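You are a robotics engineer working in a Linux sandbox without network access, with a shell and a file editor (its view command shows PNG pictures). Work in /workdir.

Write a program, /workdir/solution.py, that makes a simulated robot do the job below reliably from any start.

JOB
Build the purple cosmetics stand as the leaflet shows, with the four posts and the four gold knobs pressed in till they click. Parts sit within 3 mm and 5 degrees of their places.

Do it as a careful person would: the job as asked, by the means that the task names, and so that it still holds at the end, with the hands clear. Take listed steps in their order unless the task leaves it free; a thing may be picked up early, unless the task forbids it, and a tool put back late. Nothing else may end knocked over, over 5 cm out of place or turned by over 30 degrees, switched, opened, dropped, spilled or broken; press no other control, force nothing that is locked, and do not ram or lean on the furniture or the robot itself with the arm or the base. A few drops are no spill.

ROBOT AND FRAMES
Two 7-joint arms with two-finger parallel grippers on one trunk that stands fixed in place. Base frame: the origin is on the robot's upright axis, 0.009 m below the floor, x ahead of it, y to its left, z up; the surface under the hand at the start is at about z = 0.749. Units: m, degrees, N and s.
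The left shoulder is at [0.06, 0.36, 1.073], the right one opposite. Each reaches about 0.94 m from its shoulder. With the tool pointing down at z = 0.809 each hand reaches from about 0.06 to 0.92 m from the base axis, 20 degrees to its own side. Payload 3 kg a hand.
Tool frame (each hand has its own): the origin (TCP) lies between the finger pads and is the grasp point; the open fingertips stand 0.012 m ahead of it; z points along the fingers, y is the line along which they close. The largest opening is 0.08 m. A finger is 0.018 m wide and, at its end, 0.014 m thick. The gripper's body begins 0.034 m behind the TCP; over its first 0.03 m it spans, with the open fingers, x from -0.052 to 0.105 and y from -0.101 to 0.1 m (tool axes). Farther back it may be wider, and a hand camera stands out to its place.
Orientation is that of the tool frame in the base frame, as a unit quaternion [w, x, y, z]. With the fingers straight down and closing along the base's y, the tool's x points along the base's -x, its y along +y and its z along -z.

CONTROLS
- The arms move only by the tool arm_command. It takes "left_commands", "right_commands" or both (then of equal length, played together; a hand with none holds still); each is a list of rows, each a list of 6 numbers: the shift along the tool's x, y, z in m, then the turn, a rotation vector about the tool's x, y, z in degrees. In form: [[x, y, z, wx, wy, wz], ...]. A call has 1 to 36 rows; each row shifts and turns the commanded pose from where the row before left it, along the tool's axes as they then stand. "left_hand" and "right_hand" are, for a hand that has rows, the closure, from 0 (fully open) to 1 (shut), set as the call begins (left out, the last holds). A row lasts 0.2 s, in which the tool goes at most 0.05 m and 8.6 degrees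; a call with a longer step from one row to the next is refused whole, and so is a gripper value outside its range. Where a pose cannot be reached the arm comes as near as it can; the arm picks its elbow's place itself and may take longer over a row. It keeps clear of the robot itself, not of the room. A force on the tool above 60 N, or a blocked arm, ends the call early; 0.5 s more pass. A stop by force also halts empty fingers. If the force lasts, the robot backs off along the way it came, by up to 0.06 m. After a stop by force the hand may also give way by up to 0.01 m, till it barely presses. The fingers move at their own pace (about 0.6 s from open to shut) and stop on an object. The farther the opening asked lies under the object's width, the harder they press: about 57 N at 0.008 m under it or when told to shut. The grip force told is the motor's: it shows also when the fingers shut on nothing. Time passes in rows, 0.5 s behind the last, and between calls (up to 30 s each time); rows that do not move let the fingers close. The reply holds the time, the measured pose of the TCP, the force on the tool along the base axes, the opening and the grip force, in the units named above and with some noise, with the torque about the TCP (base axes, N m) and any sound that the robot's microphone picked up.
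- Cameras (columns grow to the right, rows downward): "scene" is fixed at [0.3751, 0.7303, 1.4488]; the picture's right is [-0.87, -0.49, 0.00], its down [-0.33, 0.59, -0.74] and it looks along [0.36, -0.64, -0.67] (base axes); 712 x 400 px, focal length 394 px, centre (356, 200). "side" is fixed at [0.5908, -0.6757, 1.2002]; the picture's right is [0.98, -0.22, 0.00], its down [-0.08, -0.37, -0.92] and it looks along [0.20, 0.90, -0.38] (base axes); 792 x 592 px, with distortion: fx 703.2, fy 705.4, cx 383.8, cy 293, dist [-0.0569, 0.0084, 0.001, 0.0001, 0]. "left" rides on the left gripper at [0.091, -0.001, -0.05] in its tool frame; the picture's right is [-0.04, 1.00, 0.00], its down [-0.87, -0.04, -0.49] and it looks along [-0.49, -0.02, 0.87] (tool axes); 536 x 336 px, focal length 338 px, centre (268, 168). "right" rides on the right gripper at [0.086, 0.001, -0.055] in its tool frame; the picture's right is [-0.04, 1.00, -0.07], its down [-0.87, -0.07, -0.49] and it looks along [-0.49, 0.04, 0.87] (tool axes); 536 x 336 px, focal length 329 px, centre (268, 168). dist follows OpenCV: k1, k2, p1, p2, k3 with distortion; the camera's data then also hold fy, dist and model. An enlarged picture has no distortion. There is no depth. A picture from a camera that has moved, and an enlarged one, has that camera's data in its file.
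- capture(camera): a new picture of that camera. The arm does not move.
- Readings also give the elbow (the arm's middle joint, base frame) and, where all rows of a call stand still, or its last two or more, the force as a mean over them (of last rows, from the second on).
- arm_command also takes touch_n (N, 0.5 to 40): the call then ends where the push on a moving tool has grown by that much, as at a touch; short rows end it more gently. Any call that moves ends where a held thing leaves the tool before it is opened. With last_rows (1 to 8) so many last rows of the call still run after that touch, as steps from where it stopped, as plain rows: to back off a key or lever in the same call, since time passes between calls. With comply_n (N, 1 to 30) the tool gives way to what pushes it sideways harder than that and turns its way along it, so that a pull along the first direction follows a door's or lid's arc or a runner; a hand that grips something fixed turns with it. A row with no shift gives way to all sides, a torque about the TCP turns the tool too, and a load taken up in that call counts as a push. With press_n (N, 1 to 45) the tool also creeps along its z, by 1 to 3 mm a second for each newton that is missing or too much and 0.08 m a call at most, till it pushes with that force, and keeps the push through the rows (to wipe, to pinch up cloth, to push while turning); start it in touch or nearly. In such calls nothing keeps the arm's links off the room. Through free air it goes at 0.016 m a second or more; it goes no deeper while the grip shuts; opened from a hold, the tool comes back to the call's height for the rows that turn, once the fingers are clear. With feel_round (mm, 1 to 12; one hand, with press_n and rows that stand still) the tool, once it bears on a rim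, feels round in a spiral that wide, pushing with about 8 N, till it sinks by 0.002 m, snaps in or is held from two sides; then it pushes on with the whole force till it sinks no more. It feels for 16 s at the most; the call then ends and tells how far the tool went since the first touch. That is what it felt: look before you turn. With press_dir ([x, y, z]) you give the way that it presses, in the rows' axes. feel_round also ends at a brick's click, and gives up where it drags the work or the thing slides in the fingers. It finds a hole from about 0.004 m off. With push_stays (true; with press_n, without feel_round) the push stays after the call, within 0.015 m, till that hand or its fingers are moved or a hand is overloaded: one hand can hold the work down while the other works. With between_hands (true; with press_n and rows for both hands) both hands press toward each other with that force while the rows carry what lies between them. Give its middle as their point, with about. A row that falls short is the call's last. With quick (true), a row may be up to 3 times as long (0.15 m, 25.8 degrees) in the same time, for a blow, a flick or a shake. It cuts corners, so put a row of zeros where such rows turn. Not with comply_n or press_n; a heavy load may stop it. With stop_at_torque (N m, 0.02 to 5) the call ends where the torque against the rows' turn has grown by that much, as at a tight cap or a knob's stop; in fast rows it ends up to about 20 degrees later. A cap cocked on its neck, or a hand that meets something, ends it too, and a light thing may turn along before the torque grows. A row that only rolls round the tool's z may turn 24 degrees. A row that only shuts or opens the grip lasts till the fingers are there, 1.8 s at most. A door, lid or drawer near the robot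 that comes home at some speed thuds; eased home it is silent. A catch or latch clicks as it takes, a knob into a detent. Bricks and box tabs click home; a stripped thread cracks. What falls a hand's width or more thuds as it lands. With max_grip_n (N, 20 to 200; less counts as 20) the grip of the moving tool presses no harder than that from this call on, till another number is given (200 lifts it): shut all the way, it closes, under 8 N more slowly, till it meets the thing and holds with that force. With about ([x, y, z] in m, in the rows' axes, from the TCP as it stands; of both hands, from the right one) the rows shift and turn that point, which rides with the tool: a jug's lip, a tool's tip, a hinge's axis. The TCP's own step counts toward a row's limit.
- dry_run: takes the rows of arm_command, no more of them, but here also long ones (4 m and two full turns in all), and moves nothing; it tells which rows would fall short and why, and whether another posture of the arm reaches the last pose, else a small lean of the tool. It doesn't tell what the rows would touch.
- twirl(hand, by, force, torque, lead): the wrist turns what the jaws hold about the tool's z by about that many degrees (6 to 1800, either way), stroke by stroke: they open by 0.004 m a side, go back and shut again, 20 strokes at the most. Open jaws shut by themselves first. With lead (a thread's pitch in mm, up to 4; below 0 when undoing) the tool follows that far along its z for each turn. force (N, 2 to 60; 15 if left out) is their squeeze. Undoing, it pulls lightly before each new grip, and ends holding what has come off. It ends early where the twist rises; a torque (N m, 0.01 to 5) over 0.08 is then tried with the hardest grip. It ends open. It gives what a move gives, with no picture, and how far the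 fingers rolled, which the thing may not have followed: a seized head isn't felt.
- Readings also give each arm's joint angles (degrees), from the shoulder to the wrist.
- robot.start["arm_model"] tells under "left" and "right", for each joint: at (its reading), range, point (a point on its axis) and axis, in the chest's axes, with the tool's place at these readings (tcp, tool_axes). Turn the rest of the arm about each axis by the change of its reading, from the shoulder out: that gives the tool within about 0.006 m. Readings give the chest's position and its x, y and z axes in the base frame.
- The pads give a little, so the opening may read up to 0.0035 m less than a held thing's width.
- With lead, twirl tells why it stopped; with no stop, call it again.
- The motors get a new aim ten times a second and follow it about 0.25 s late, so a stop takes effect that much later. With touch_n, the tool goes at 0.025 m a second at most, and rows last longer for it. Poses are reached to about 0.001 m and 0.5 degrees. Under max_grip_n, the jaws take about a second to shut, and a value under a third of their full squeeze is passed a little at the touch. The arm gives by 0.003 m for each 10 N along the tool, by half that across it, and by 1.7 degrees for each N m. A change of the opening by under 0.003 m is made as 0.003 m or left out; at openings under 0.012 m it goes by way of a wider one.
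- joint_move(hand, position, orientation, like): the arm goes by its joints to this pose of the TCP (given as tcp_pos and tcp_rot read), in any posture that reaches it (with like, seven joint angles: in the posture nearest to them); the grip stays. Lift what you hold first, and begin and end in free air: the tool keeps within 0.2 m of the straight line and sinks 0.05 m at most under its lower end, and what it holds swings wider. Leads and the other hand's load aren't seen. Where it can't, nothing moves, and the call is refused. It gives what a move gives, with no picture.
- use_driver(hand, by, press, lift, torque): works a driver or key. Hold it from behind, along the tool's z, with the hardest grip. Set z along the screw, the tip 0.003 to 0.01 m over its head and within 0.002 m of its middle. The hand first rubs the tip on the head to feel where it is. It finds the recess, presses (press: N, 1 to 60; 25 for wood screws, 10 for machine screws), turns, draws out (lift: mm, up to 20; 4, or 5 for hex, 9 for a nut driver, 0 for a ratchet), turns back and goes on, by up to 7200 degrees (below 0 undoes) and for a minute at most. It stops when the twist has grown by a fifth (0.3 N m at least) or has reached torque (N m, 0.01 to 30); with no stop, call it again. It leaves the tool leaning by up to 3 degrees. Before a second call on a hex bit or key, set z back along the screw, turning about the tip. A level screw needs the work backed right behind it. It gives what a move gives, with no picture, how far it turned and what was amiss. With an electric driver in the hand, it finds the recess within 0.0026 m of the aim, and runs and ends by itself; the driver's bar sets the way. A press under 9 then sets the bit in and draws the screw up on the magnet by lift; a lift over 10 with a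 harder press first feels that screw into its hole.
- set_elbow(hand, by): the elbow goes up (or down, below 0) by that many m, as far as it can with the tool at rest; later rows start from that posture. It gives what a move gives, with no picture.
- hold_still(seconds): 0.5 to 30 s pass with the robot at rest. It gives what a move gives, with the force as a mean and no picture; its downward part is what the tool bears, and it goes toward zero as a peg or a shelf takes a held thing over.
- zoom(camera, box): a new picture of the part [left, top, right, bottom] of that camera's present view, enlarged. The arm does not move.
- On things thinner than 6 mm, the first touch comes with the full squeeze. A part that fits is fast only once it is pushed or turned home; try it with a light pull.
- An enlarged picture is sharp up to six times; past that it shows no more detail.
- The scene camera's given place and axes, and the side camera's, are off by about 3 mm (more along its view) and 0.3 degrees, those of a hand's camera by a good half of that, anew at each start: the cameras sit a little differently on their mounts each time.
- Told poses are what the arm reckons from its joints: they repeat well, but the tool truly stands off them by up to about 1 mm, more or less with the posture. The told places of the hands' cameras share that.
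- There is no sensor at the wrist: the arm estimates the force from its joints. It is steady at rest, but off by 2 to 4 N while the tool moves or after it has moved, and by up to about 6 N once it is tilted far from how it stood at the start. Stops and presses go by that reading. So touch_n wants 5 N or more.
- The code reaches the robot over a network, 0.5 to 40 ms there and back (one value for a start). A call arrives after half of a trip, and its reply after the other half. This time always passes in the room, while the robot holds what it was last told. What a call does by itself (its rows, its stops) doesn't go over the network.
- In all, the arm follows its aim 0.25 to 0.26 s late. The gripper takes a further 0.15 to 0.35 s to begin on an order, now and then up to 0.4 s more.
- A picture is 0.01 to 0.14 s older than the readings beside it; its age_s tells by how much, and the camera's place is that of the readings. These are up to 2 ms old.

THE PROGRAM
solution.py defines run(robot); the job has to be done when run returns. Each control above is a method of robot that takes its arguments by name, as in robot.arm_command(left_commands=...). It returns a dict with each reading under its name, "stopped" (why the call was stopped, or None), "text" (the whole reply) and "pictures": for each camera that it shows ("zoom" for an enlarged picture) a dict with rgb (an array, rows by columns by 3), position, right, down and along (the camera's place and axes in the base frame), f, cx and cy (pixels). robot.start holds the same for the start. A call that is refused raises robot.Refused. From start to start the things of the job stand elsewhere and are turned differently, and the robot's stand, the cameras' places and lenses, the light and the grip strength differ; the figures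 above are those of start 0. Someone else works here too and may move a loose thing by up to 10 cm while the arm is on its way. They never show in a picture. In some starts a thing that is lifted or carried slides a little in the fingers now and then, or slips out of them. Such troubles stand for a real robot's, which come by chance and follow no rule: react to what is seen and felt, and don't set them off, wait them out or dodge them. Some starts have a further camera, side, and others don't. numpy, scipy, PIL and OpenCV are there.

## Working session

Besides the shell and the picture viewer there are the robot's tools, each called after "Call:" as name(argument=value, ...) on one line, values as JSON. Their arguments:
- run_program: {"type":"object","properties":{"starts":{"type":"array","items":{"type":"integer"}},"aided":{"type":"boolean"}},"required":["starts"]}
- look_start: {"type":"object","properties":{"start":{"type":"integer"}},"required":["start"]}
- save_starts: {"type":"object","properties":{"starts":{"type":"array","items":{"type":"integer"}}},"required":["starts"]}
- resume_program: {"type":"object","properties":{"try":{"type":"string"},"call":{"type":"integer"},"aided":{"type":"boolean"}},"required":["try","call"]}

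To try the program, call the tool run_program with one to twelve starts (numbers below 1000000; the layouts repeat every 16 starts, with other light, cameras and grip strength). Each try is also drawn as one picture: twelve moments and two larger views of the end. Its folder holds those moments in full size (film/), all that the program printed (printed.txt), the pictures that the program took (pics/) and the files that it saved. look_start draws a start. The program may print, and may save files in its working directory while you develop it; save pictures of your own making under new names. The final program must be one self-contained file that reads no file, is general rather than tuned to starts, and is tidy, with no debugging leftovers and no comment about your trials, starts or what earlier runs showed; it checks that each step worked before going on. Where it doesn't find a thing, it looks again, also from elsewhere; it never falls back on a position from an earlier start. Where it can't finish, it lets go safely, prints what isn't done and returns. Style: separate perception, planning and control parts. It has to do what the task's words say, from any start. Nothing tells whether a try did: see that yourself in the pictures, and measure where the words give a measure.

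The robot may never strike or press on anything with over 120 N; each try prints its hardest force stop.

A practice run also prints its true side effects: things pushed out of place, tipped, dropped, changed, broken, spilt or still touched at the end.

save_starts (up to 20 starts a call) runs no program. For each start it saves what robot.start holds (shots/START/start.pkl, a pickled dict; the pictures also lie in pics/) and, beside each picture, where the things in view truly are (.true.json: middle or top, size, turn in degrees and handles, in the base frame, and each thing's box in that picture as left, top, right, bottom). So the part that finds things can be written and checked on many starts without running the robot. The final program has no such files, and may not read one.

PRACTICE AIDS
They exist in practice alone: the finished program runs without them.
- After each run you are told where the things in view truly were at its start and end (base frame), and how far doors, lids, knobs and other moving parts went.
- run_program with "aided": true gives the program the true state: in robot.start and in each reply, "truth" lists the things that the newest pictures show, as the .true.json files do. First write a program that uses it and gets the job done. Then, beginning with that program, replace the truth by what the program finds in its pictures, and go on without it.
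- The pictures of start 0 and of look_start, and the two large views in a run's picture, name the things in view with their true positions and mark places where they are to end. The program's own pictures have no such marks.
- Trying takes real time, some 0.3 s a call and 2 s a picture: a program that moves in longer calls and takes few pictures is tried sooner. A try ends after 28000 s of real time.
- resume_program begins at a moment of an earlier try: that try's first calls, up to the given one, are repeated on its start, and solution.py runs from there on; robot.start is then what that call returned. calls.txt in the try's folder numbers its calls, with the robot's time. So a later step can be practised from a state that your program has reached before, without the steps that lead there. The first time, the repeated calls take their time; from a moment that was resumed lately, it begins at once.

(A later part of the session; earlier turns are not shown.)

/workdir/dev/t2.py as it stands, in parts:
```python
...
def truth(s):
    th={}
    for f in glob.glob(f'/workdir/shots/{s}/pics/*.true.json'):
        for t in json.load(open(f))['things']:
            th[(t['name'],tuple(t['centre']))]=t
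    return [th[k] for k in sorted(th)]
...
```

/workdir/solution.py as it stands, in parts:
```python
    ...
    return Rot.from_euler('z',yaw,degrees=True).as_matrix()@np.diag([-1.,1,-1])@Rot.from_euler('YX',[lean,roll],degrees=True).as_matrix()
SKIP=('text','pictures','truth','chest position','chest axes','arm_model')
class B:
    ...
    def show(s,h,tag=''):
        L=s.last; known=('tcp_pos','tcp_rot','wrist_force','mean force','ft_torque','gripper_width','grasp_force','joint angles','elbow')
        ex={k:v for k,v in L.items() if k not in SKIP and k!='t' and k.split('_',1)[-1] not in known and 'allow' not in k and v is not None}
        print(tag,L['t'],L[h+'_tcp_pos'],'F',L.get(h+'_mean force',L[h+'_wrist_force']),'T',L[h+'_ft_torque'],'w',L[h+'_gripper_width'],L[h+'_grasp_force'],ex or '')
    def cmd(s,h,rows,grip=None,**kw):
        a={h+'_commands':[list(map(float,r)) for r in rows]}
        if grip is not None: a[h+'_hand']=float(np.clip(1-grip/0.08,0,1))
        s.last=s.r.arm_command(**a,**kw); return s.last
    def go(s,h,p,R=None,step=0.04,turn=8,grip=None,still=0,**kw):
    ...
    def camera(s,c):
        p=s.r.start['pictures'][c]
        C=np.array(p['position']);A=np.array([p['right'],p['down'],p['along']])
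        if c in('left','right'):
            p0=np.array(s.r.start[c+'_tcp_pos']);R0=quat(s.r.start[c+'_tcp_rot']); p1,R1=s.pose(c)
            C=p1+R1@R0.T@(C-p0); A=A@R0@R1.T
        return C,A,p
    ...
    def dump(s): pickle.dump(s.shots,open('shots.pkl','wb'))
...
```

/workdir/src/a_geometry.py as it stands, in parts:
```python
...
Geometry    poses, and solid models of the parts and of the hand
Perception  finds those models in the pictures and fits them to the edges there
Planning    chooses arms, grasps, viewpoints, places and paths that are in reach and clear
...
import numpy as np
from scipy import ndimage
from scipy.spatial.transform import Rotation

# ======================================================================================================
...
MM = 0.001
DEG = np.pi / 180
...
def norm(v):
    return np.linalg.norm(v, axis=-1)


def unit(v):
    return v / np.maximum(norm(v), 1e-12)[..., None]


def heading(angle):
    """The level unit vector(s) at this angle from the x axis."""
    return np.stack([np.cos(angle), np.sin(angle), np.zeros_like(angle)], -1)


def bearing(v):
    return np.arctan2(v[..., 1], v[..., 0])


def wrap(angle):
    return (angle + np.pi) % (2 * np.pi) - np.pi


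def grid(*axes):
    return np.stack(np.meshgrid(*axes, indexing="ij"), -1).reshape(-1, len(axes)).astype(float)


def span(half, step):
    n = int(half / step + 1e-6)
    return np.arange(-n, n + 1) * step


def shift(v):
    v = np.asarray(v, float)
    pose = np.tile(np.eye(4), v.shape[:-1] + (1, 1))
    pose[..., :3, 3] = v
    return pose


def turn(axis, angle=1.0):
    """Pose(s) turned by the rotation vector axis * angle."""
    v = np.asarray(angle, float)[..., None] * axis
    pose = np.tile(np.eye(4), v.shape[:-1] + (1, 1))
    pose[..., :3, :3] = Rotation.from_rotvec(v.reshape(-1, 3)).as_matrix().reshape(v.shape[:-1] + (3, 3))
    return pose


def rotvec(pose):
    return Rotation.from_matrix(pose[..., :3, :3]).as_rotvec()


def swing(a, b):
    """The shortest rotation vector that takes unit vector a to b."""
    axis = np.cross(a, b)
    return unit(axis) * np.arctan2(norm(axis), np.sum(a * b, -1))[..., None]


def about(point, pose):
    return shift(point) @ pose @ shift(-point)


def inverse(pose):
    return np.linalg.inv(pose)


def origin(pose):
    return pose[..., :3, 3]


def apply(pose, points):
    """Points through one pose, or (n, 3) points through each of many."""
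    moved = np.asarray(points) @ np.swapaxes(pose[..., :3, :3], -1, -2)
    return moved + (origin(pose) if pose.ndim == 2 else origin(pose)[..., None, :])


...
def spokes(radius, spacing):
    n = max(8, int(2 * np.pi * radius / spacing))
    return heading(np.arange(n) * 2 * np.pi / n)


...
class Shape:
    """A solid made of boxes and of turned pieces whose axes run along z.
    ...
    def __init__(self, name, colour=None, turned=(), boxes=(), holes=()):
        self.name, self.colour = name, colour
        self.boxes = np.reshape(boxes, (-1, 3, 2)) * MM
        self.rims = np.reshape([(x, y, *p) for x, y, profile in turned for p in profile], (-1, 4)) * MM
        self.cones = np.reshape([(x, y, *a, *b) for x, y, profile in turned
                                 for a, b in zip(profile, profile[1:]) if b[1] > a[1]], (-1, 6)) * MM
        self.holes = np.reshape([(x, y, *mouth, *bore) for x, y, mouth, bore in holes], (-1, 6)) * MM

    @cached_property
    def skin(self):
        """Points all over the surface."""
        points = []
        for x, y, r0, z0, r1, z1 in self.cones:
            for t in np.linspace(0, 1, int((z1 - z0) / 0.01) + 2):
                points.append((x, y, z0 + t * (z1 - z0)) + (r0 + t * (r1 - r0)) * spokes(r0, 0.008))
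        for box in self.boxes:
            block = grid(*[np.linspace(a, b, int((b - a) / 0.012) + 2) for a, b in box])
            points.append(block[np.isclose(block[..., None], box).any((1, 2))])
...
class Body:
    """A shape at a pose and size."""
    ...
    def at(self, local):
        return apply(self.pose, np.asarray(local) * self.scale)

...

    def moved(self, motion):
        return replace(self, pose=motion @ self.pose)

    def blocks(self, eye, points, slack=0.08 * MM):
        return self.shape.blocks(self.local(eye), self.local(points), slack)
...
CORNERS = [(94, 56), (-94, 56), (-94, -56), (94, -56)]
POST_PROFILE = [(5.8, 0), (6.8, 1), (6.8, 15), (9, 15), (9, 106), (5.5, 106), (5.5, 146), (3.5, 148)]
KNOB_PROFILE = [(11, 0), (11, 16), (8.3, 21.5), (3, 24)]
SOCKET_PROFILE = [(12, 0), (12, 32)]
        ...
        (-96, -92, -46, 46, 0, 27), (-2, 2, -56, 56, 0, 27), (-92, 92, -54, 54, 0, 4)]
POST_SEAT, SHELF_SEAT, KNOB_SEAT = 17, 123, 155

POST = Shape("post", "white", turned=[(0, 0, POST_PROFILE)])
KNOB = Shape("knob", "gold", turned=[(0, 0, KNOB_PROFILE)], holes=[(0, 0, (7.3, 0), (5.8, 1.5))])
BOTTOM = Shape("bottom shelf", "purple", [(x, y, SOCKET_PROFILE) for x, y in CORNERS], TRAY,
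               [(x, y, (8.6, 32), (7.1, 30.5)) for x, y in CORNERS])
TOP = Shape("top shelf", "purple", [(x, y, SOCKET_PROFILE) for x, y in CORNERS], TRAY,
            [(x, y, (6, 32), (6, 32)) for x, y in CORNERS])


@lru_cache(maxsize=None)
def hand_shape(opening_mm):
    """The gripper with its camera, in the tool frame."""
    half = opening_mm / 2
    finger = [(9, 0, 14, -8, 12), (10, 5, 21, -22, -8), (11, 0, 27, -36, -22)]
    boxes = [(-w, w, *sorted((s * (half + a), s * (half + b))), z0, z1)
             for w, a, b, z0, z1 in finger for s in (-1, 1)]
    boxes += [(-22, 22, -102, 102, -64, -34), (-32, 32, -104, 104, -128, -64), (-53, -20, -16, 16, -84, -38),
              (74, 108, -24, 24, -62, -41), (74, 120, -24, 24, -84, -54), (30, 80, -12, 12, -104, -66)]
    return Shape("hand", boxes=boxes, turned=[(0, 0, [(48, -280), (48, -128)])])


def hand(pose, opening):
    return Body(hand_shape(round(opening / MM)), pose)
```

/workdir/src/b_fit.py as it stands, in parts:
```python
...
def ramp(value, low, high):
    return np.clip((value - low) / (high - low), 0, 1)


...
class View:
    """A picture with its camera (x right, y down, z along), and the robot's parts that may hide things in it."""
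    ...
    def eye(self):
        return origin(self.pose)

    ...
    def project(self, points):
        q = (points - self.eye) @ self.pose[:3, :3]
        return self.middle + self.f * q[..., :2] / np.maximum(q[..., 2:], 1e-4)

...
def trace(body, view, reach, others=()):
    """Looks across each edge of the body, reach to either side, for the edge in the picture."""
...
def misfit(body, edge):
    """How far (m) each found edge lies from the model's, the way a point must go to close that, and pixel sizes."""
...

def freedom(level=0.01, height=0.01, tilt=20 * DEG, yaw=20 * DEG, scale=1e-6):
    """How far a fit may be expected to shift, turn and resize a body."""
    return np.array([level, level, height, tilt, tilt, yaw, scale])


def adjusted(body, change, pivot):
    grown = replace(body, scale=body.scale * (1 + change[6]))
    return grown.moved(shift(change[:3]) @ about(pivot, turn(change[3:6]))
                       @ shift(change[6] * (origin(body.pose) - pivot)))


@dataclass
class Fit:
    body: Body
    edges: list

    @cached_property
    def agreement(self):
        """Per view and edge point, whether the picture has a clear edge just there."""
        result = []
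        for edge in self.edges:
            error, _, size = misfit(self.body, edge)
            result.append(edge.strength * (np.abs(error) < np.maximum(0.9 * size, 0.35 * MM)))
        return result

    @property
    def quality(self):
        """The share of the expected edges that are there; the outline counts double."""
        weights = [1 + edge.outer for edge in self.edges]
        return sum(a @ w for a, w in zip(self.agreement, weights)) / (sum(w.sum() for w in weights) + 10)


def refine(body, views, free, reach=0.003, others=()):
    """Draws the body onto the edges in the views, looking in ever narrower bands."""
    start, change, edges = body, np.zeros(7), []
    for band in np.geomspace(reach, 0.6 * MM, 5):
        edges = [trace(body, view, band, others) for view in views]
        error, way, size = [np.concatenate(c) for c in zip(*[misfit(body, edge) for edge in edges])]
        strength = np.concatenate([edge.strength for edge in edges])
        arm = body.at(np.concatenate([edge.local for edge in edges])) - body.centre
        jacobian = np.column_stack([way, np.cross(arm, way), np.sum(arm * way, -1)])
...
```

```bash
cd /workdir && python - <<'E'
import re
p='src/a_geometry.py'; s=open(p).read()
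old=s[s.index("    @cached_property\n    def skin(self):"):s.index("    @cached_property\n    def middle")]
new='''    @lru_cache(maxsize=None)
    def surface(self, spacing):
        """Points all over the surface."""
        points = []
        for a, b in zip(self.rims, self.rims[1:]):
            if np.all(a[:2] == b[:2]):
                points += [(x, y, z) + r * spokes(r, spacing)
                           for x, y, r, z in np.linspace(a, b, int(norm(b - a) / spacing) + 2)]
        for box in self.boxes:
            ticks = [np.linspace(a, b, int((b - a) / spacing) + 2) for a, b in box]
            points += [grid(*ticks[:k], box[k], *ticks[k + 1:]) for k in range(3)]
        return np.unique(np.concatenate(points), axis=0)

    @property
    def skin(self):
        return self.surface(9 * MM)

'''
s=s.replace(old,new)
s=s.replace("POST_PROFILE = [(5.8, 0), (6.8, 1), (6.8, 15), (9, 15), (9, 106)","POST_PROFILE = [(6, 0), (7, 1), (7, 16), (9, 16), (9, 106)")
s=s.replace("(8.3, 21.5)","(8.4, 21.3)").replace("17, 123, 155","16, 122, 154").replace("(7.3, 0), (5.8, 1.5)","(7.4, 0), (5.8, 1.5)")
s=s.replace('''            [(x, y, (6, 32), (6, 32)) for x, y in CORNERS])
''','''            [(x, y, (6, 32), (6, 32)) for x, y in CORNERS])
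BOARD = Shape("board", "wood", boxes=[(-275, 275, -165, 165, 0, 14)])
RING = Shape("ring", "brown", turned=[(0, 0, [(15, 0), (15, 12)])], holes=[(0, 0, (8, 12), (8, 12))])
''')
open(p,'w').write(s)

p='src/b_fit.py'; s=open(p).read()
old=s[s.index("def freedom("):]
new='''def freedom(level=0.01, height=0.01, tilt=20 * DEG, yaw=20 * DEG, scale=1e-6):
    """How far a fit may be expected to shift, turn and resize a body."""
    return np.array([level, level, height, tilt, tilt, yaw, scale])


# How far a camera may be off in its own axes: anew with each posture of the arm, and for good on its mount.
POSTURE_DOUBT = np.repeat([0.6 * MM, 0.08 * DEG], 3)
MOUNT_DOUBT = np.array([2 * MM, 2 * MM, 4 * MM, 0.2 * DEG, 0.2 * DEG, 0.2 * DEG])


def adjusted(body, change):
    grown = replace(body, scale=body.scale * (1 + change[6]))
    return grown.moved(shift(change[:3]) @ about(body.centre, turn(change[3:6])) @ shift(body.centre - grown.centre))


def nudge(change):
    return shift(change[:3]) @ turn(change[3:])


@dataclass
class Fit:
    body: Body
    edges: list
    camera_errors: np.ndarray

    @property
    def views(self):
        return [edge.view for edge in self.edges]

    @cached_property
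    def agreement(self):
        """Per view and edge point, whether the picture has a clear edge just there."""
        result = []
        for edge in self.edges:
            error, _, size = misfit(self.body, edge)
            result.append(edge.strength * (np.abs(error) < np.maximum(0.9 * size, 0.35 * MM)))
        return result

    @property
    def quality(self):
        """The share of the expected edges that are there; the outline counts double."""
        weights = [1 + edge.outer for edge in self.edges]
        return sum(a @ w for a, w in zip(self.agreement, weights)) / (sum(w.sum() for w in weights) + 10)


def equations(body, edges):
    """The edges' misfits, how they change with the body and with each camera, their pixel sizes and strengths."""
    parts = []
    for k, edge in enumerate(edges):
        error, way, size = misfit(body, edge)
        points, axes = body.at(edge.local), edge.view.pose[:3, :3]
        lever = points - body.centre
        rates = np.zeros((len(points), 7 + 6 * len(edges)))
        rates[:, :7] = np.column_stack([way, np.cross(lever, way), np.sum(lever * way, -1)])
        rates[:, 7 + 6 * k:13 + 6 * k] = -np.hstack([way @ axes, np.cross(points - edge.view.eye, way) @ axes])
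        parts.append((error, rates, size, edge.strength))
    return [np.concatenate(column) for column in zip(*parts)]


def refine(body, views, free, reach=0.003, others=(), doubt=POSTURE_DOUBT, mount_doubt=np.zeros(6)):
    """Draws the body, and the cameras within their doubt, onto the edges, looking in ever narrower bands."""
    same_camera = [[a.source == b.source for a in views] for b in views]
    spread = np.kron(np.eye(len(views)), np.diag(doubt ** 2)) + np.kron(same_camera, np.diag(mount_doubt ** 2))
    prior = np.linalg.inv(block_diag(np.diag(free ** 2), spread))
    change, fitted, placed = np.zeros(len(prior)), body, views
    for band in np.geomspace(reach, 0.6 * MM, 5):
        edges = [trace(fitted, view, band, others) for view in placed]
        error, rates, size, strength = equations(fitted, edges)
        step = np.zeros_like(change)
        for tolerance in (0.8, 0.5, 0.3, 0.2, 0.2):
            left = (error - rates @ step) / np.maximum(tolerance * band, 0.6 * size)
            weight = strength / (1 + left ** 2) ** 2 / (size + 0.5 * MM) ** 2
            step = np.linalg.solve(rates.T * weight @ rates + prior, rates.T @ (weight * error) - prior @ change)
        change = change + step
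        fitted = adjusted(body, change[:7])
        placed = [replace(view, pose=view.pose @ nudge(off)) for view, off in zip(views, change[7:].reshape(-1, 6))]
    return Fit(fitted, [replace(edge, view=view) for edge, view in zip(edges, placed)], change[7:].reshape(-1, 6))
'''
s=s.replace(old,new)
s=s.replace('''    def moved(self, motion):
        return replace(self, pose=motion @ self.pose)

''','')
open(p,'w').write(s)
p='src/a_geometry.py'; s=open(p).read()
s=s.replace("from scipy import ndimage\n","from scipy import ndimage\nfrom scipy.linalg import block_diag\n")
open(p,'w').write(s)
E
cat > src/d_motion.py <<'E'


# ======================================================================================================
# Planning: reach, clearance and paths
# ======================================================================================================

DOWN = np.diag([-1.0, 1, -1, 1])        # fingers straight down, closing along y
ELBOW_UP = np.array([0, 20, 0, 100, 0, 60, 0]) * DEG
STRAIGHTEST_ELBOW = 42 * DEG
TRAVEL_MARGIN = 0.02


def tool_pose(way):
    """The pose for way = (x, y, z, lean as a rotation vector, yaw)."""
    return shift(way[..., :3]) @ turn(way[..., 3:6]) @ turn(Z, way[..., 6]) @ DOWN


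def lean_of(pose):
    return np.arccos(np.clip(-pose[..., 2, 2], -1, 1))


class Kinematics:
    """One arm, with its elbow up."""

    def __init__(self, model, chest, tool):
        self.points = apply(chest, model["point"])
        self.axes = unit(np.array(model["axis"]) @ chest[:3, :3].T)
        self.readings, self.limits, self.tool = np.radians(model["at"]), np.radians(model["range"]), tool
        self.wrist_sense = -np.sign(self.axes[6] @ tool[:3, 2])
        self.shoulder = self.points[0]

    def easy_yaw(self, position):
        """The yaw at which the last joint is in the middle of its range."""
        return bearing(position - self.shoulder) + self.wrist_sense * self.limits[6].mean()

    def way(self, pose):
        """The inverse of tool_pose, with the yaw that the wrist can take."""
        lean = swing(-Z, pose[..., :3, 2])
        easy = self.easy_yaw(origin(pose))
        yaw = easy + wrap(bearing(-(turn(-lean) @ pose)[..., :3, 0]) - easy)
        return np.concatenate([origin(pose), lean, yaw[..., None]], -1)

    def forward(self, joints):
        """For rows of joint angles: the tool's poses, and the joints' points and axes."""
        motion, points, axes = np.tile(np.eye(4), (len(joints), 1, 1)), [], []
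        for point, axis, angle in zip(self.points, self.axes, (joints - self.readings).T):
            points.append(motion[:, :3, :3] @ point + origin(motion))
            axes.append(motion[:, :3, :3] @ axis)
            motion = motion @ about(point, turn(axis, angle))
        return motion @ self.tool, np.stack(points, 1), np.stack(axes, 1)

    def solve(self, poses):
        """Joint angles for the poses, the joints' points, and whether the poses are met."""
        azimuth = bearing(origin(poses) - self.shoulder)
        joints = np.tile(ELBOW_UP, (len(poses), 1))
        joints[:, 0] = azimuth * np.sign(self.axes[0, 2])
        joints[:, 6] = (self.way(poses)[:, 6] - azimuth) * self.wrist_sense
        for _ in range(12):
            tool, points, axes = self.forward(joints)
            error = np.hstack([origin(poses) - origin(tool), 0.3 * rotvec(poses @ inverse(tool))])
            rates = np.concatenate([np.cross(axes, origin(tool)[:, None] - points), 0.3 * axes], -1)
            rates[:, 2] = 0
            step = rates @ np.linalg.solve(np.swapaxes(rates, 1, 2) @ rates + 1e-4 * np.eye(6), error[..., None])
            joints += step[..., 0] / np.maximum(1, np.abs(step).max(1) / 0.5)
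        return joints, points, norm(error) < MM

    def strain(self, poses, spare=0.0):
        """How awkward each pose is: 0 where it is easy, inf where no joint angle would be left to spare."""
        joints, _, met = self.solve(poses)
        room = np.minimum(joints - self.limits[:, 0], self.limits[:, 1] - joints).min(1) - 10 * DEG
        room = np.minimum(room, joints[:, 3] - STRAIGHTEST_ELBOW)
        return np.where(met & (room > spare), ramp(room, 30 * DEG, 0) ** 2, np.inf)

    def spheres(self, poses):
        """Per pose, spheres (x, y, z, radius) that cover the forearm and the hand."""
        points = self.solve(poses)[1]
        on_hand = np.array([(0, 0, -260, 60), (0, 0, -205, 70), (0, 0, -140, 60), (0, 70, -80, 62), (0, -70, -80, 62),
                            (0, 0, -80, 62), (0, 0, -20, 50), (95, 0, -62, 40)]) * MM
        centres = np.hstack([np.linspace(points[:, 3], points[:, 4], 7, axis=1), apply(poses, on_hand[:, :3])])
        radii = np.concatenate([np.full(7, 0.085), on_hand[:, 3]])
        return np.dstack([centres, np.broadcast_to(radii, centres.shape[:2])])


def gap_between(spheres, others):
    """For each set of spheres, its least distance from the other spheres."""
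    gaps = norm(spheres[..., None, :3] - others[:, :3]) - spheres[..., None, 3] - others[:, 3]
    return gaps.min((-1, -2))


class Terrain:
    """The height of all that is on the table, as a map. What is clear of it can also rise straight up."""
    CELL, CORNER, CELLS = 2 * MM, np.array([0.1, -1.0]), (600, 1000)

    def __init__(self, height):
        self.height = np.broadcast_to(height, self.CELLS).astype(np.float32)
        self.widened = {}

    @classmethod
    def places(cls):
        return (grid(*map(range, cls.CELLS), [0]) * cls.CELL + (*cls.CORNER, 0)).reshape(*cls.CELLS, 3)

    def cells(self, points):
        return tuple(np.clip(np.rint((points[..., k] - self.CORNER[k]) / self.CELL).astype(int), 0, self.CELLS[k] - 1)
                     for k in (0, 1))

    def with_bodies(self, bodies):
        terrain = Terrain(self.height)
        for body in bodies:
            points = body.at(body.shape.surface(1.3 * MM))
            np.maximum.at(terrain.height, self.cells(points), points[:, 2].astype(np.float32))
        return terrain

    def headroom(self, points, margin):
        """How high each set of points is over the highest thing within a margin around it."""
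        if margin not in self.widened:
            steps = span(margin + self.CELL / 2, self.CELL)
            disc = np.hypot(*np.meshgrid(steps, steps)) <= margin + self.CELL / 2
            self.widened[margin] = cv2.dilate(self.height, disc.astype(np.uint8))
        return (points[..., 2] - self.widened[margin][self.cells(points)]).min(-1)


def route(kinematics, start, goal, cloud, terrain, other_arm):
    """Ways (see tool_pose) from straight over the start to straight over the goal, or None if there are none.

    cloud: points of the hand and its load in the tool frame;  other_arm: spheres to keep away from.
    """
    first, last = kinematics.way(start), kinematics.way(goal)
    length = norm((last - first)[:3]) + 0.13 * norm((last - first)[3:])
    share = np.linspace(0, 1, 4 + int(length / 0.012))[:, None]
    options = []
    for bend in grid(span(0.14, 0.07), span(0.14, 0.07), [0]) * min(1, length / 0.3):
        ways = first + share * (last - first)
        ways[:, :3] += 4 * share * (1 - share) * bend
        needed = ways[:, 2] + np.maximum(0, TRAVEL_MARGIN - terrain.headroom(apply(tool_pose(ways), cloud), TRAVEL_MARGIN))
        hill = np.minimum(np.maximum.accumulate(needed), np.maximum.accumulate(needed[::-1])[::-1])
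        ways[:, 2] = ndimage.uniform_filter1d(ndimage.maximum_filter1d(hill, 5), 5, mode="nearest")
        options.append((ways[:, 2].max() + 0.4 * norm(bend), ways))
    for _, ways in sorted(options, key=lambda option: option[0]):
        poses = tool_pose(ways)
        if np.isfinite(kinematics.strain(poses, spare=-6 * DEG)).all():
            gaps = gap_between(kinematics.spheres(poses), other_arm)
            if gaps.min() > min(0.02, gaps[0] - MM):
                return ways
    return None
E
cat > src/f_control.py <<'E'


# ======================================================================================================
# Control
# ======================================================================================================

FULL_OPENING = 0.08
STILL = [0.0] * 6
TOUCH_N = 9


class Setback(Exception):
    """A step did not go as planned."""


class Link:
    """Calls the robot, and keeps its newest readings and the count of the clicks heard."""

    def __init__(self, robot):
        self.robot, self.readings, self.clicks = robot, dict(robot.start), 0

    def call(self, name, **arguments):
        try:
            reply = getattr(self.robot, name)(**arguments)
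        except self.robot.Refused as refusal:
            raise Setback(f"{name} was refused: {refusal}") from None
        self.readings.update(reply)
        self.clicks += any(word in str(reply.get("heard")) for word in ("snap", "click"))
        return reply


def camera_pose(picture):
    pose = shift(picture["position"])
    pose[:3, :3] = Rotation.from_matrix(np.transpose([picture[k] for k in ("right", "down", "along")])).as_matrix()
    return pose


class Arm:
    """One arm with its gripper and its camera."""

    def __init__(self, link, side):
        self.link, self.side = link, side
        chest = shift(link.readings["chest position"])
        chest[:3, :3] = np.transpose(link.readings["chest axes"])
        self.kinematics = Kinematics(link.readings["arm_model"][side], chest, self.pose)
        self.mount_error = np.eye(4)
        self.lens = self.view_from(link.call("capture", camera=side)["pictures"][side])
        self.told_mount = inverse(self.pose) @ self.lens.pose
        self.load = None        # the body held, in the tool frame

    def reading(self, name):
        return np.array(self.link.readings[f"{self.side}_{name}"])

    @property
    def pose(self):
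        pose = shift(self.reading("tcp_pos"))
        pose[:3, :3] = Rotation.from_quat(np.roll(self.reading("tcp_rot"), -1)).as_matrix()
        return pose

    @property
    def opening(self):
        return float(self.reading("gripper_width"))

    @property
    def mount(self):
        return self.told_mount @ self.mount_error

    @property
    def cloud(self):
        """Points of the hand and its load, in the tool frame."""
        return np.concatenate([body.skin for body in (hand(np.eye(4), self.opening), self.load) if body])

    @property
    def spheres(self):
        return self.kinematics.spheres(self.pose[None])[0]

    # -- pictures

    def view_from(self, picture):
        return View(self.side, picture["rgb"], camera_pose(picture) @ self.mount_error, picture["f"],
                    np.array([picture["cx"], picture["cy"]]) - 0.5)

    def sight(self, pose):
        """What the camera would cover with the tool at this pose."""
        return replace(self.lens, pose=pose @ self.mount, screens=[fingers(pose, self.opening)])

    def picture(self, focus=None):
        """A new view: all that the camera covers, or enlarged to the focus points."""
        sight = self.sight(self.pose)
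        if focus is None:
            picture = self.link.call("capture", camera=self.side)["pictures"][self.side]
        else:
            size = np.array(sight.rgb.shape[1::-1])
            pixels = np.clip(sight.project(focus), 0, size)
            half = size / 2 * np.clip(np.max(np.ptp(pixels, axis=0) / size), 1 / 6, 1)
            middle = np.clip((pixels.min(0) + pixels.max(0)) / 2, half, size - half)
            box = np.rint([middle - half, middle + half]).astype(int).ravel().tolist()
            picture = self.link.call("zoom", camera=self.side, box=box)["pictures"]["zoom"]
        return replace(self.view_from(picture), screens=sight.screens)

    # -- moves

    def command(self, rows, **options):
        """Plays rows. Returns why they were stopped, or None."""
        rows = np.asarray(rows, float).tolist()
        stopped = self.link.call("arm_command", **{f"{self.side}_commands": rows}, **options)["stopped"]
        if self.load and ("left the tool" in str(stopped) or self.opening < 1.5 * MM):
            name, self.load = self.load.shape.name, None
            raise Setback(f"the {name} slipped out of the {self.side} hand")
        return stopped

    def play(self, poses, still=0, **options):
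        """Goes through the poses, one to a row. Returns why it stopped short, or None."""
        steps = inverse(np.concatenate([[self.pose], poses[:-1]])) @ poses
        rows = np.hstack([origin(steps), np.degrees(rotvec(steps))]).tolist() + [STILL] * still
        for first in range(0, len(rows), 36):
            stopped = self.command(rows[first:first + 36], **options)
            if stopped:
                return stopped
        return None

    def follow(self, *legs, pace=0.03, **options):
        """Goes along legs of ways (see tool_pose), easing into and out of each. pace: metres to a row."""
        ways = []
        for leg in map(np.array, legs):
            steps = np.diff(leg, axis=0)
            rows = np.cumsum([0, *np.maximum(norm(steps[:, :3]) / pace,
                                             (norm(steps[:, 3:6]) + np.abs(steps[:, 6])) / (5.5 * DEG))])
            share = np.linspace(0, 1, int(rows[-1]) + 3)[1:]
            done = rows[-1] * share ** 2 * (3 - 2 * share)
            ways.append(np.column_stack([np.interp(done, rows, column) for column in leg.T]))
        return self.play(tool_pose(np.concatenate(ways)), **options)

    def glide(self, goal, **options):
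        return self.follow(self.kinematics.way(np.array([self.pose, goal])), **options)

    def off(self, goal):
        """How far the tool, and a point a hand's width from it, are from a pose."""
        error = inverse(self.pose) @ goal
        return norm(origin(error)) + 0.1 * norm(rotvec(error))

    def settle(self, goal, within=0.7 * MM):
        for _ in range(3):
            if within < self.off(goal) < 0.012:
                self.play(goal[None], still=1)
        if self.off(goal) > max(4 * MM, within):
            raise Setback(f"the {self.side} hand did not get where it was sent")

    def raise_elbow(self):
        """The elbow wanders sideways over many moves; this brings it back up."""
        highest = self.kinematics.solve(self.pose[None])[1][0, 3]
        if norm(highest - self.reading("elbow")) > 0.04:
            self.link.call("set_elbow", hand=self.side, by=0.1)

    def open_to(self, opening):
        self.load = None
        self.command([STILL], **{f"{self.side}_hand": float(np.clip(1 - opening / FULL_OPENING, 0, 1))})

    def grip(self):
        """Shuts gently, then firmly."""
        for force in (20, 200):
            self.command([STILL], max_grip_n=force, **{f"{self.side}_hand": 1.0})

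    def force(self):
        """The mean force on the tool at rest."""
        self.command([STILL] * 2)
        return self.reading("mean force")
E
python - <<'E'
p='/workdir/src/a_geometry.py'; s=open(p).read()
old=s[s.index("@lru_cache(maxsize=None)\ndef hand_shape"):]
new='''# The gripper with its camera, in the tool frame. A finger: (half width, from, to outward of its pad, from, to in z).
FINGER = [(9, 0, 14, -8, 12), (10, 5, 21, -22, -8), (11, 0, 27, -36, -22)]
HAND_BOXES = [(-22, 22, -102, 102, -64, -32), (-32, 32, -104, 104, -128, -64), (-53, -20, -16, 16, -84, -38),
              (74, 108, -24, 24, -62, -40), (74, 120, -24, 24, -84, -54), (30, 80, -12, 12, -104, -66)]
WRIST = (0, 0, [(48, -280), (48, -128)])


@lru_cache(maxsize=None)
def hand_shape(opening_mm, whole):
    boxes = [(-w, w, *sorted((s * (opening_mm / 2 + a), s * (opening_mm / 2 + b))), z0, z1)
             for w, a, b, z0, z1 in FINGER for s in (-1, 1)]
    return Shape("hand", boxes=boxes + HAND_BOXES, turned=[WRIST]) if whole else Shape("fingers", boxes=boxes)


def hand(pose, opening):
    return Body(hand_shape(round(opening / MM), True), pose)


def fingers(pose, opening):
    return Body(hand_shape(round(opening / MM), False), pose)
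'''
s=s.replace("\n\n"+old,"\n"+new)
open(p,'w').write(s)
E
cat > dev/p1.py <<'E'


import pickle, time
def aimed(arm, target, azimuth, elevation, distance):
    along = heading(azimuth*DEG)*np.cos(elevation*DEG) - Z*np.sin(elevation*DEG)
    right = unit(np.cross(along, Z))
    cam = shift(np.array(target) - distance*along); cam[:3,:3] = np.transpose([right, np.cross(along, right), along])
    return cam @ inverse(arm.mount)

def run(robot):
    np.set_printoptions(precision=4,suppress=True,linewidth=200)
    link=Link(robot); L,R=Arm(link,'left'),Arm(link,'right'); shots=[]; truth={}
    def snap(arm,tag,focus=None):
        v=arm.picture(focus); o=L if arm is R else R
        shots.append(dict(tag=tag,source=v.source,rgb=cv2.imencode('.png',v.rgb)[1],pose=v.pose,f=v.f,middle=v.middle,tool=arm.pose,opening=arm.opening,otool=o.pose,oopening=o.opening,truth=link.readings.get('truth')))
        for t in link.readings.get('truth'):
            truth[(t['name'],tuple(np.round(t['centre'][:2],2)))]=t
    terrain=Terrain(0.93)
    def go(arm,goal,ter=None):
        o=L if arm is R else R
        t0=time.time()
        ways=route(arm.kinematics,arm.pose,goal,arm.cloud,ter or terrain,o.spheres)
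        if ways is None: print('NO ROUTE',arm.side,origin(goal),arm.kinematics.strain(goal[None]),gap_between(arm.kinematics.spheres(goal[None]),o.spheres)); return False
        t1=time.time()
        st=arm.follow([arm.kinematics.way(arm.pose),ways[0]],ways,[ways[-1],arm.kinematics.way(goal)])
        q,p,_=arm.kinematics.solve(goal[None]); e0=norm(p[0,3]-arm.reading('elbow')); off=arm.off(goal)
        arm.raise_elbow()
        print(arm.side,st,'off %.4f %.4f'%(off,arm.off(goal)),'t %.2f'%(t1-t0),np.degrees(q[0]).round(),arm.reading('joint angles').round(),'elbow %.3f %.3f'%(e0,norm(p[0,3]-arm.reading('elbow'))))
        return True
    c=np.array([0.72,-0.05,0.75])
    go(L,aimed(L,c+0.25*Y,-15,58,0.58)); go(R,aimed(R,c-0.05*Y,10,58,0.58)); snap(L,'s'); snap(R,'s')
    go(R,aimed(R,c-0.25*Y,25,58,0.58)); go(L,aimed(L,c+0.05*Y,-10,58,0.58)); snap(L,'s'); snap(R,'s')
    T=list(truth.values())
    ball=lambda t:np.array(t['centre'])+grid([-1,1],[-1,1],[-1,1])*({'post knob':[.022]*3,'stand post':[.02,.02,.08]}.get(t['name'],[.11,.11,.02]))
    for t in T:
        if t['name']=='post knob':
            snap(R,'knob',ball(t))
    board=[t for t in T if t['name']=='stand board'][0]; b=np.array(board['centre'])
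    shelf=[t for t in T if t['name']=='bottom shelf'][0]; sc=shelf['size'][0]/0.212
    S=Body(BOTTOM,shift([*shelf['centre'][:2],shelf['foot_top_z'][0]])@turn(Z,shelf['yaw']*DEG),sc)
    go(R,aimed(R,b-0.2*Y,75,60,0.5)); go(L,aimed(L,b+0.1*Y,-70,60,0.5)); snap(L,'s2'); snap(R,'s2')
    park={L:tool_pose(np.array([.42,.45,1.12,0,0,0,0])),R:tool_pose(np.array([.42,-.45,1.12,0,0,0,0]))}
    touches={}
    for arm,o,sg in((R,L,1),(L,R,-1)):
        go(o,park[o])
        for az,el,d in((-35,55,.36),(35,45,.42),(100,65,.33),(20,75,.33)):
            if go(arm,aimed(arm,S.centre,sg*az,el,d)): snap(arm,'cal',S.centre+1.1*(S.skin-S.centre))
        arm.open_to(0)
        p=S.at([0,0,0.027]); yaw=np.radians(shelf['yaw']); yaw=(yaw+np.pi/2)%np.pi-np.pi/2
        g=tool_pose(np.array([*(p+0.025*Z),0,0,0,yaw]))
        if go(arm,g):
            arm.settle(g); f0=arm.force()
            st=arm.glide(shift(-0.02*Z)@g,pace=0.001,touch_n=6); f1=arm.force(); z1=origin(arm.pose)[2]
            arm.play((shift(-0.003*Z)@arm.pose)[None],still=3); f2=arm.reading('mean force'); z2=origin(arm.pose)[2]
            print('TOUCH',st,z1-p[2],f1-f0,z2-p[2],f2-f0); touches[arm.side]=z2
            arm.glide(g)
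        arm.open_to(0.08)
    pickle.dump(dict(shots=shots,touches=touches),open('data.pkl','wb'))
E
cat src/*.py dev/p1.py > solution.py; python -c "import solution"
```

```text
(no output)
```

Call:
run_program(starts=[1], aided=true)

```text
start 1: the program crashed; ended at 108 s after 39 calls; force stops 0; side effects: none; picture: runs/011_start1/film.png
truly, at the start (base frame, m): bottom shelf middle [0.727, 0.003, 0.781], turned 174.0 degrees; top shelf middle [0.737, 0.257, 0.781], turned -153.0 degrees; stand post middle [0.787, -0.109, 0.84], turned -15.0 degrees; stand post middle [0.83, -0.108, 0.84], turned 179.0 degrees; stand post middle [0.791, -0.18, 0.84], turned -59.0 degrees; stand post middle [0.861, -0.192, 0.84], turned -56.0 degrees; post knob middle [0.603, 0.113, 0.777], turned 137.0 degrees; post knob middle [0.926, -0.259, 0.761], turned -16.0 degrees; post knob middle [0.784, -0.287, 0.762], turned -29.0 degrees; post knob middle [0.625, -0.213, 0.777], turned -77.0 degrees; stand board middle [0.756, 0.034, 0.763], turned -84.0 degrees
truly, at the end (base frame, m): bottom shelf middle [0.727, 0.003, 0.781], turned 174.0 degrees; top shelf middle [0.737, 0.257, 0.781], turned -153.0 degrees; stand post middle [0.787, -0.109, 0.84], turned -15.0 degrees; stand post middle [0.83, -0.108, 0.84], turned 179.0 degrees; stand post middle [0.791, -0.18, 0.84], turned -59.0 degrees; stand post middle [0.861, -0.192, 0.84], turned -56.0 degrees; post knob middle [0.603, 0.113, 0.777], turned 137.0 degrees; post knob middle [0.926, -0.259, 0.761], turned -16.0 degrees; post knob middle [0.784, -0.287, 0.762], turned -29.0 degrees; post knob middle [0.625, -0.213, 0.777], turned -77.0 degrees; stand board middle [0.756, 0.034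, 0.763], turned -84.0 degrees; stand leaflet middle [1.061, 0.073, 0.883], turned -80.0 degrees
NO ROUTE left [0.4346 0.2707 1.1441] [inf] [0.2995]
right None off 0.0008 0.0011 t 0.08 [  26.  -40.    0.  159. -109.   16.  -63.] [  10.  -32.   43.  165.   64.  -26. -203.] elbow 0.226 0.098
NO ROUTE right [ 0.4511 -0.4202  1.1382] [inf] [0.3519]
NO ROUTE left [0.4295 0.0455 1.1441] [0.2765] [-0.0487]
right None off 0.0023 0.0025 t 0.21 [-19.  17.   0. 104.  66.  81.  60.] [ 131.  -20. -146.  105.   58.   74.   63.] elbow 0.100 0.045
left None off 0.0009 0.0009 t 0.09 [-14.   7.   0. 117.  73.  69.  61.] [  2.   8. -17. 117.  75.  71.  61.] elbow 0.010 0.010
left None off 0.0020 0.0020 t 0.07 [-14. -34.   0. 144.  -0.  70. -14.] [ -0. -34. -12. 144.  -7.  70.  -7.] elbow 0.044 0.044
right None off 0.1737 0.1738 t 0.15 [ 57.  39.   0.  90. -73.  79. -52.] [ 164.  -71.  -90.  112. -123.  110.  -17.] elbow 0.304 0.296
NO ROUTE right [ 0.5104 -0.1429  0.9793] [inf] [0.4267]
right None off 0.0020 0.0015 t 0.08 [ 5. 42.  0. 80. 62. 79. 60.] [ 148.  -58. -124.   83.   18.   61.   78.] elbow 0.227 0.132
right None off 0.0018 0.0009 t 0.15 [  24.   17.    0.  114. -114.    3.  -62.] [ 156.  -26. -127.  118. -112.   18.  -78.] elbow 0.232 0.091
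right None off 0.1895 0.1899 t 0.08 [29. 57.  0. 68. -0. 55. 35.] [164. -79. -91.  75. -82.  87.  41.] elbow 0.172 0.169
Traceback (most recent call last):
  File "solution.py", line 904, in run
    arm.settle(g); f0=arm.force()
    ~~~~~~~~~~^^^
  File "solution.py", line 832, in settle
    raise Setback(f"the {self.side} hand did not get where it was sent")
<run_path>.Setback: the right hand did not get where it was sent
```

```bash
cd /workdir && python - <<'E'
p='src/d_motion.py'; s=open(p).read()
s=s.replace('''STRAIGHTEST_ELBOW = 42 * DEG
''','''# Joint angles within which the arm is neither stretched out nor near a singular posture.
EASY_RANGE = np.array([(-90, 90), (-60, 90), (-90, 90), (42, 160), (-110, 110), (14, 160), (-360, 360)]) * DEG
''')
s=s.replace('''        room = np.minimum(joints - self.limits[:, 0], self.limits[:, 1] - joints).min(1) - 10 * DEG
        room = np.minimum(room, joints[:, 3] - STRAIGHTEST_ELBOW)
''','''        low, high = np.clip(EASY_RANGE, self.limits[:, :1] + 12 * DEG, self.limits[:, 1:] - 12 * DEG).T
        room = np.minimum(joints - low, high - joints).min(1)
''')
open(p,'w').write(s)
E
sed -i 's/right = unit(np.cross(along, Z))/right = -unit(np.cross(along, Z))/' dev/p1.py; cat src/*.py dev/p1.py > solution.py
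```

```text
(no output)
```

Call:
run_program(starts=[1,7], aided=true)

```text
start 1: the program crashed; ended at 12 s after 14 calls; force stops 0; side effects: none; picture: runs/012_start1/film.png
truly, at the start (base frame, m): bottom shelf middle [0.727, 0.003, 0.781], turned 174.0 degrees; top shelf middle [0.737, 0.257, 0.781], turned -153.0 degrees; stand post middle [0.787, -0.109, 0.84], turned -15.0 degrees; stand post middle [0.83, -0.108, 0.84], turned 179.0 degrees; stand post middle [0.791, -0.18, 0.84], turned -59.0 degrees; stand post middle [0.861, -0.192, 0.84], turned -56.0 degrees; post knob middle [0.603, 0.113, 0.777], turned 137.0 degrees; post knob middle [0.926, -0.259, 0.761], turned -16.0 degrees; post knob middle [0.784, -0.287, 0.762], turned -29.0 degrees; post knob middle [0.625, -0.213, 0.777], turned -77.0 degrees; stand board middle [0.756, 0.034, 0.763], turned -84.0 degrees
truly, at the end (base frame, m): bottom shelf middle [0.727, 0.003, 0.781], turned 174.0 degrees; top shelf middle [0.737, 0.257, 0.781], turned -153.0 degrees; stand post middle [0.787, -0.109, 0.84], turned -15.0 degrees; stand post middle [0.83, -0.108, 0.84], turned 179.0 degrees; stand post middle [0.791, -0.18, 0.84], turned -59.0 degrees; stand post middle [0.861, -0.192, 0.84], turned -56.0 degrees; post knob middle [0.603, 0.113, 0.777], turned 137.0 degrees; post knob middle [0.926, -0.259, 0.761], turned -16.0 degrees; post knob middle [0.784, -0.287, 0.762], turned -29.0 degrees; post knob middle [0.625, -0.213, 0.777], turned -77.0 degrees
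left None off 0.0011 0.0011 t 0.05 [ 11. -17.   0. 120.   3.  81.  -2.] [ 16. -18.  -4. 120.   2.  80.  -2.] elbow 0.007 0.007
right None off 0.0011 0.0011 t 0.04 [ 26. -10.   0. 113.   1.  81.  17.] [ 13. -10.  12. 113.   3.  81.  15.] elbow 0.012 0.012
right None off 0.0016 0.0016 t 0.05 [ -4. -16.   0. 119.  -2.  80. -28.] [  3. -16.  -6. 118.  -3.  80. -26.] elbow 0.009 0.009
left None off 0.0018 0.0018 t 0.03 [ 34.  -3.   0. 105.   4.  79.  26.] [ 24.  -3.  10. 105.   5.  80.  25.] elbow 0.003 0.003
Traceback (most recent call last):
  File "solution.py", line 891, in run
    board=[t for t in T if t['name']=='stand board'][0]; b=np.array(board['centre'])
          ~~~~~~~~~~~~~~~~~~~~~~~~~~~~~~~~~~~~~~~~~~^^^
IndexError: list index out of range

start 7: the program crashed; ended at 15 s after 14 calls; force stops 0; side effects: none; picture: runs/012_start7/film.png
truly, at the start (base frame, m): bottom shelf middle [0.707, -0.26, 0.771], turned -30.0 degrees; top shelf middle [0.792, -0.035, 0.771], turned 146.0 degrees; stand post middle [0.669, -0.411, 0.829], turned 144.0 degrees; stand post middle [0.742, -0.388, 0.829], turned -13.0 degrees; stand post middle [0.667, -0.452, 0.829], turned 175.0 degrees; stand post middle [0.726, -0.459, 0.829], turned 116.0 degrees; post knob middle [0.577, -0.167, 0.767], turned -112.0 degrees; post knob middle [0.554, -0.538, 0.753], turned -12.0 degrees; post knob middle [0.663, -0.58, 0.753], turned 180.0 degrees; post knob middle [0.627, -0.483, 0.767], turned 27.0 degrees; stand board middle [0.72, -0.228, 0.754], turned -103.0 degrees
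truly, at the end (base frame, m): bottom shelf middle [0.707, -0.26, 0.771], turned -30.0 degrees; top shelf middle [0.792, -0.035, 0.771], turned 146.0 degrees; stand post middle [0.669, -0.411, 0.829], turned 144.0 degrees; stand post middle [0.742, -0.388, 0.829], turned -13.0 degrees; stand post middle [0.667, -0.452, 0.829], turned 175.0 degrees; stand post middle [0.726, -0.459, 0.829], turned 116.0 degrees; post knob middle [0.577, -0.167, 0.767], turned -112.0 degrees; post knob middle [0.554, -0.538, 0.753], turned -12.0 degrees; post knob middle [0.663, -0.58, 0.753], turned 180.0 degrees; post knob middle [0.627, -0.483, 0.767], turned 27.0 degrees
left None off 0.0007 0.0007 t 0.08 [ 10. -20.   0. 122.   5.  75.  -3.] [ 16. -20.  -5. 122.   4.  75.  -2.] elbow 0.009 0.009
right None off 0.0008 0.0008 t 0.08 [ 26. -10.   0. 112.  -1.  84.  17.] [-13. -12.  36. 112.   5.  84.  11.] elbow 0.038 0.038
right None off 0.0013 0.0013 t 0.04 [ -3. -16.   0. 119.  -5.  80. -27.] [-22. -16.  16. 118.  -0.  81. -31.] elbow 0.027 0.027
left None off 0.0008 0.0008 t 0.03 [ 34.  -6.   0. 109.   4.  73.  26.] [ 23.  -6.  11. 109.   5.  72.  26.] elbow 0.006 0.006
Traceback (most recent call last):
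  File "solution.py", line 891, in run
    board=[t for t in T if t['name']=='stand board'][0]; b=np.array(board['centre'])
          ~~~~~~~~~~~~~~~~~~~~~~~~~~~~~~~~~~~~~~~~~~^^^
IndexError: list index out of range
```

```bash
cd /workdir && sed -i "s/    board=\[t for t in T if t\['name'\]=='stand board'\]\[0\]; b=np.array(board\['centre'\])/    b=np.array([t for t in T if t['name']=='bottom shelf'][0]['centre']); b[0]=0.73/" dev/p1.py; cat src/*.py dev/p1.py > solution.py
```

```text
(no output)
```

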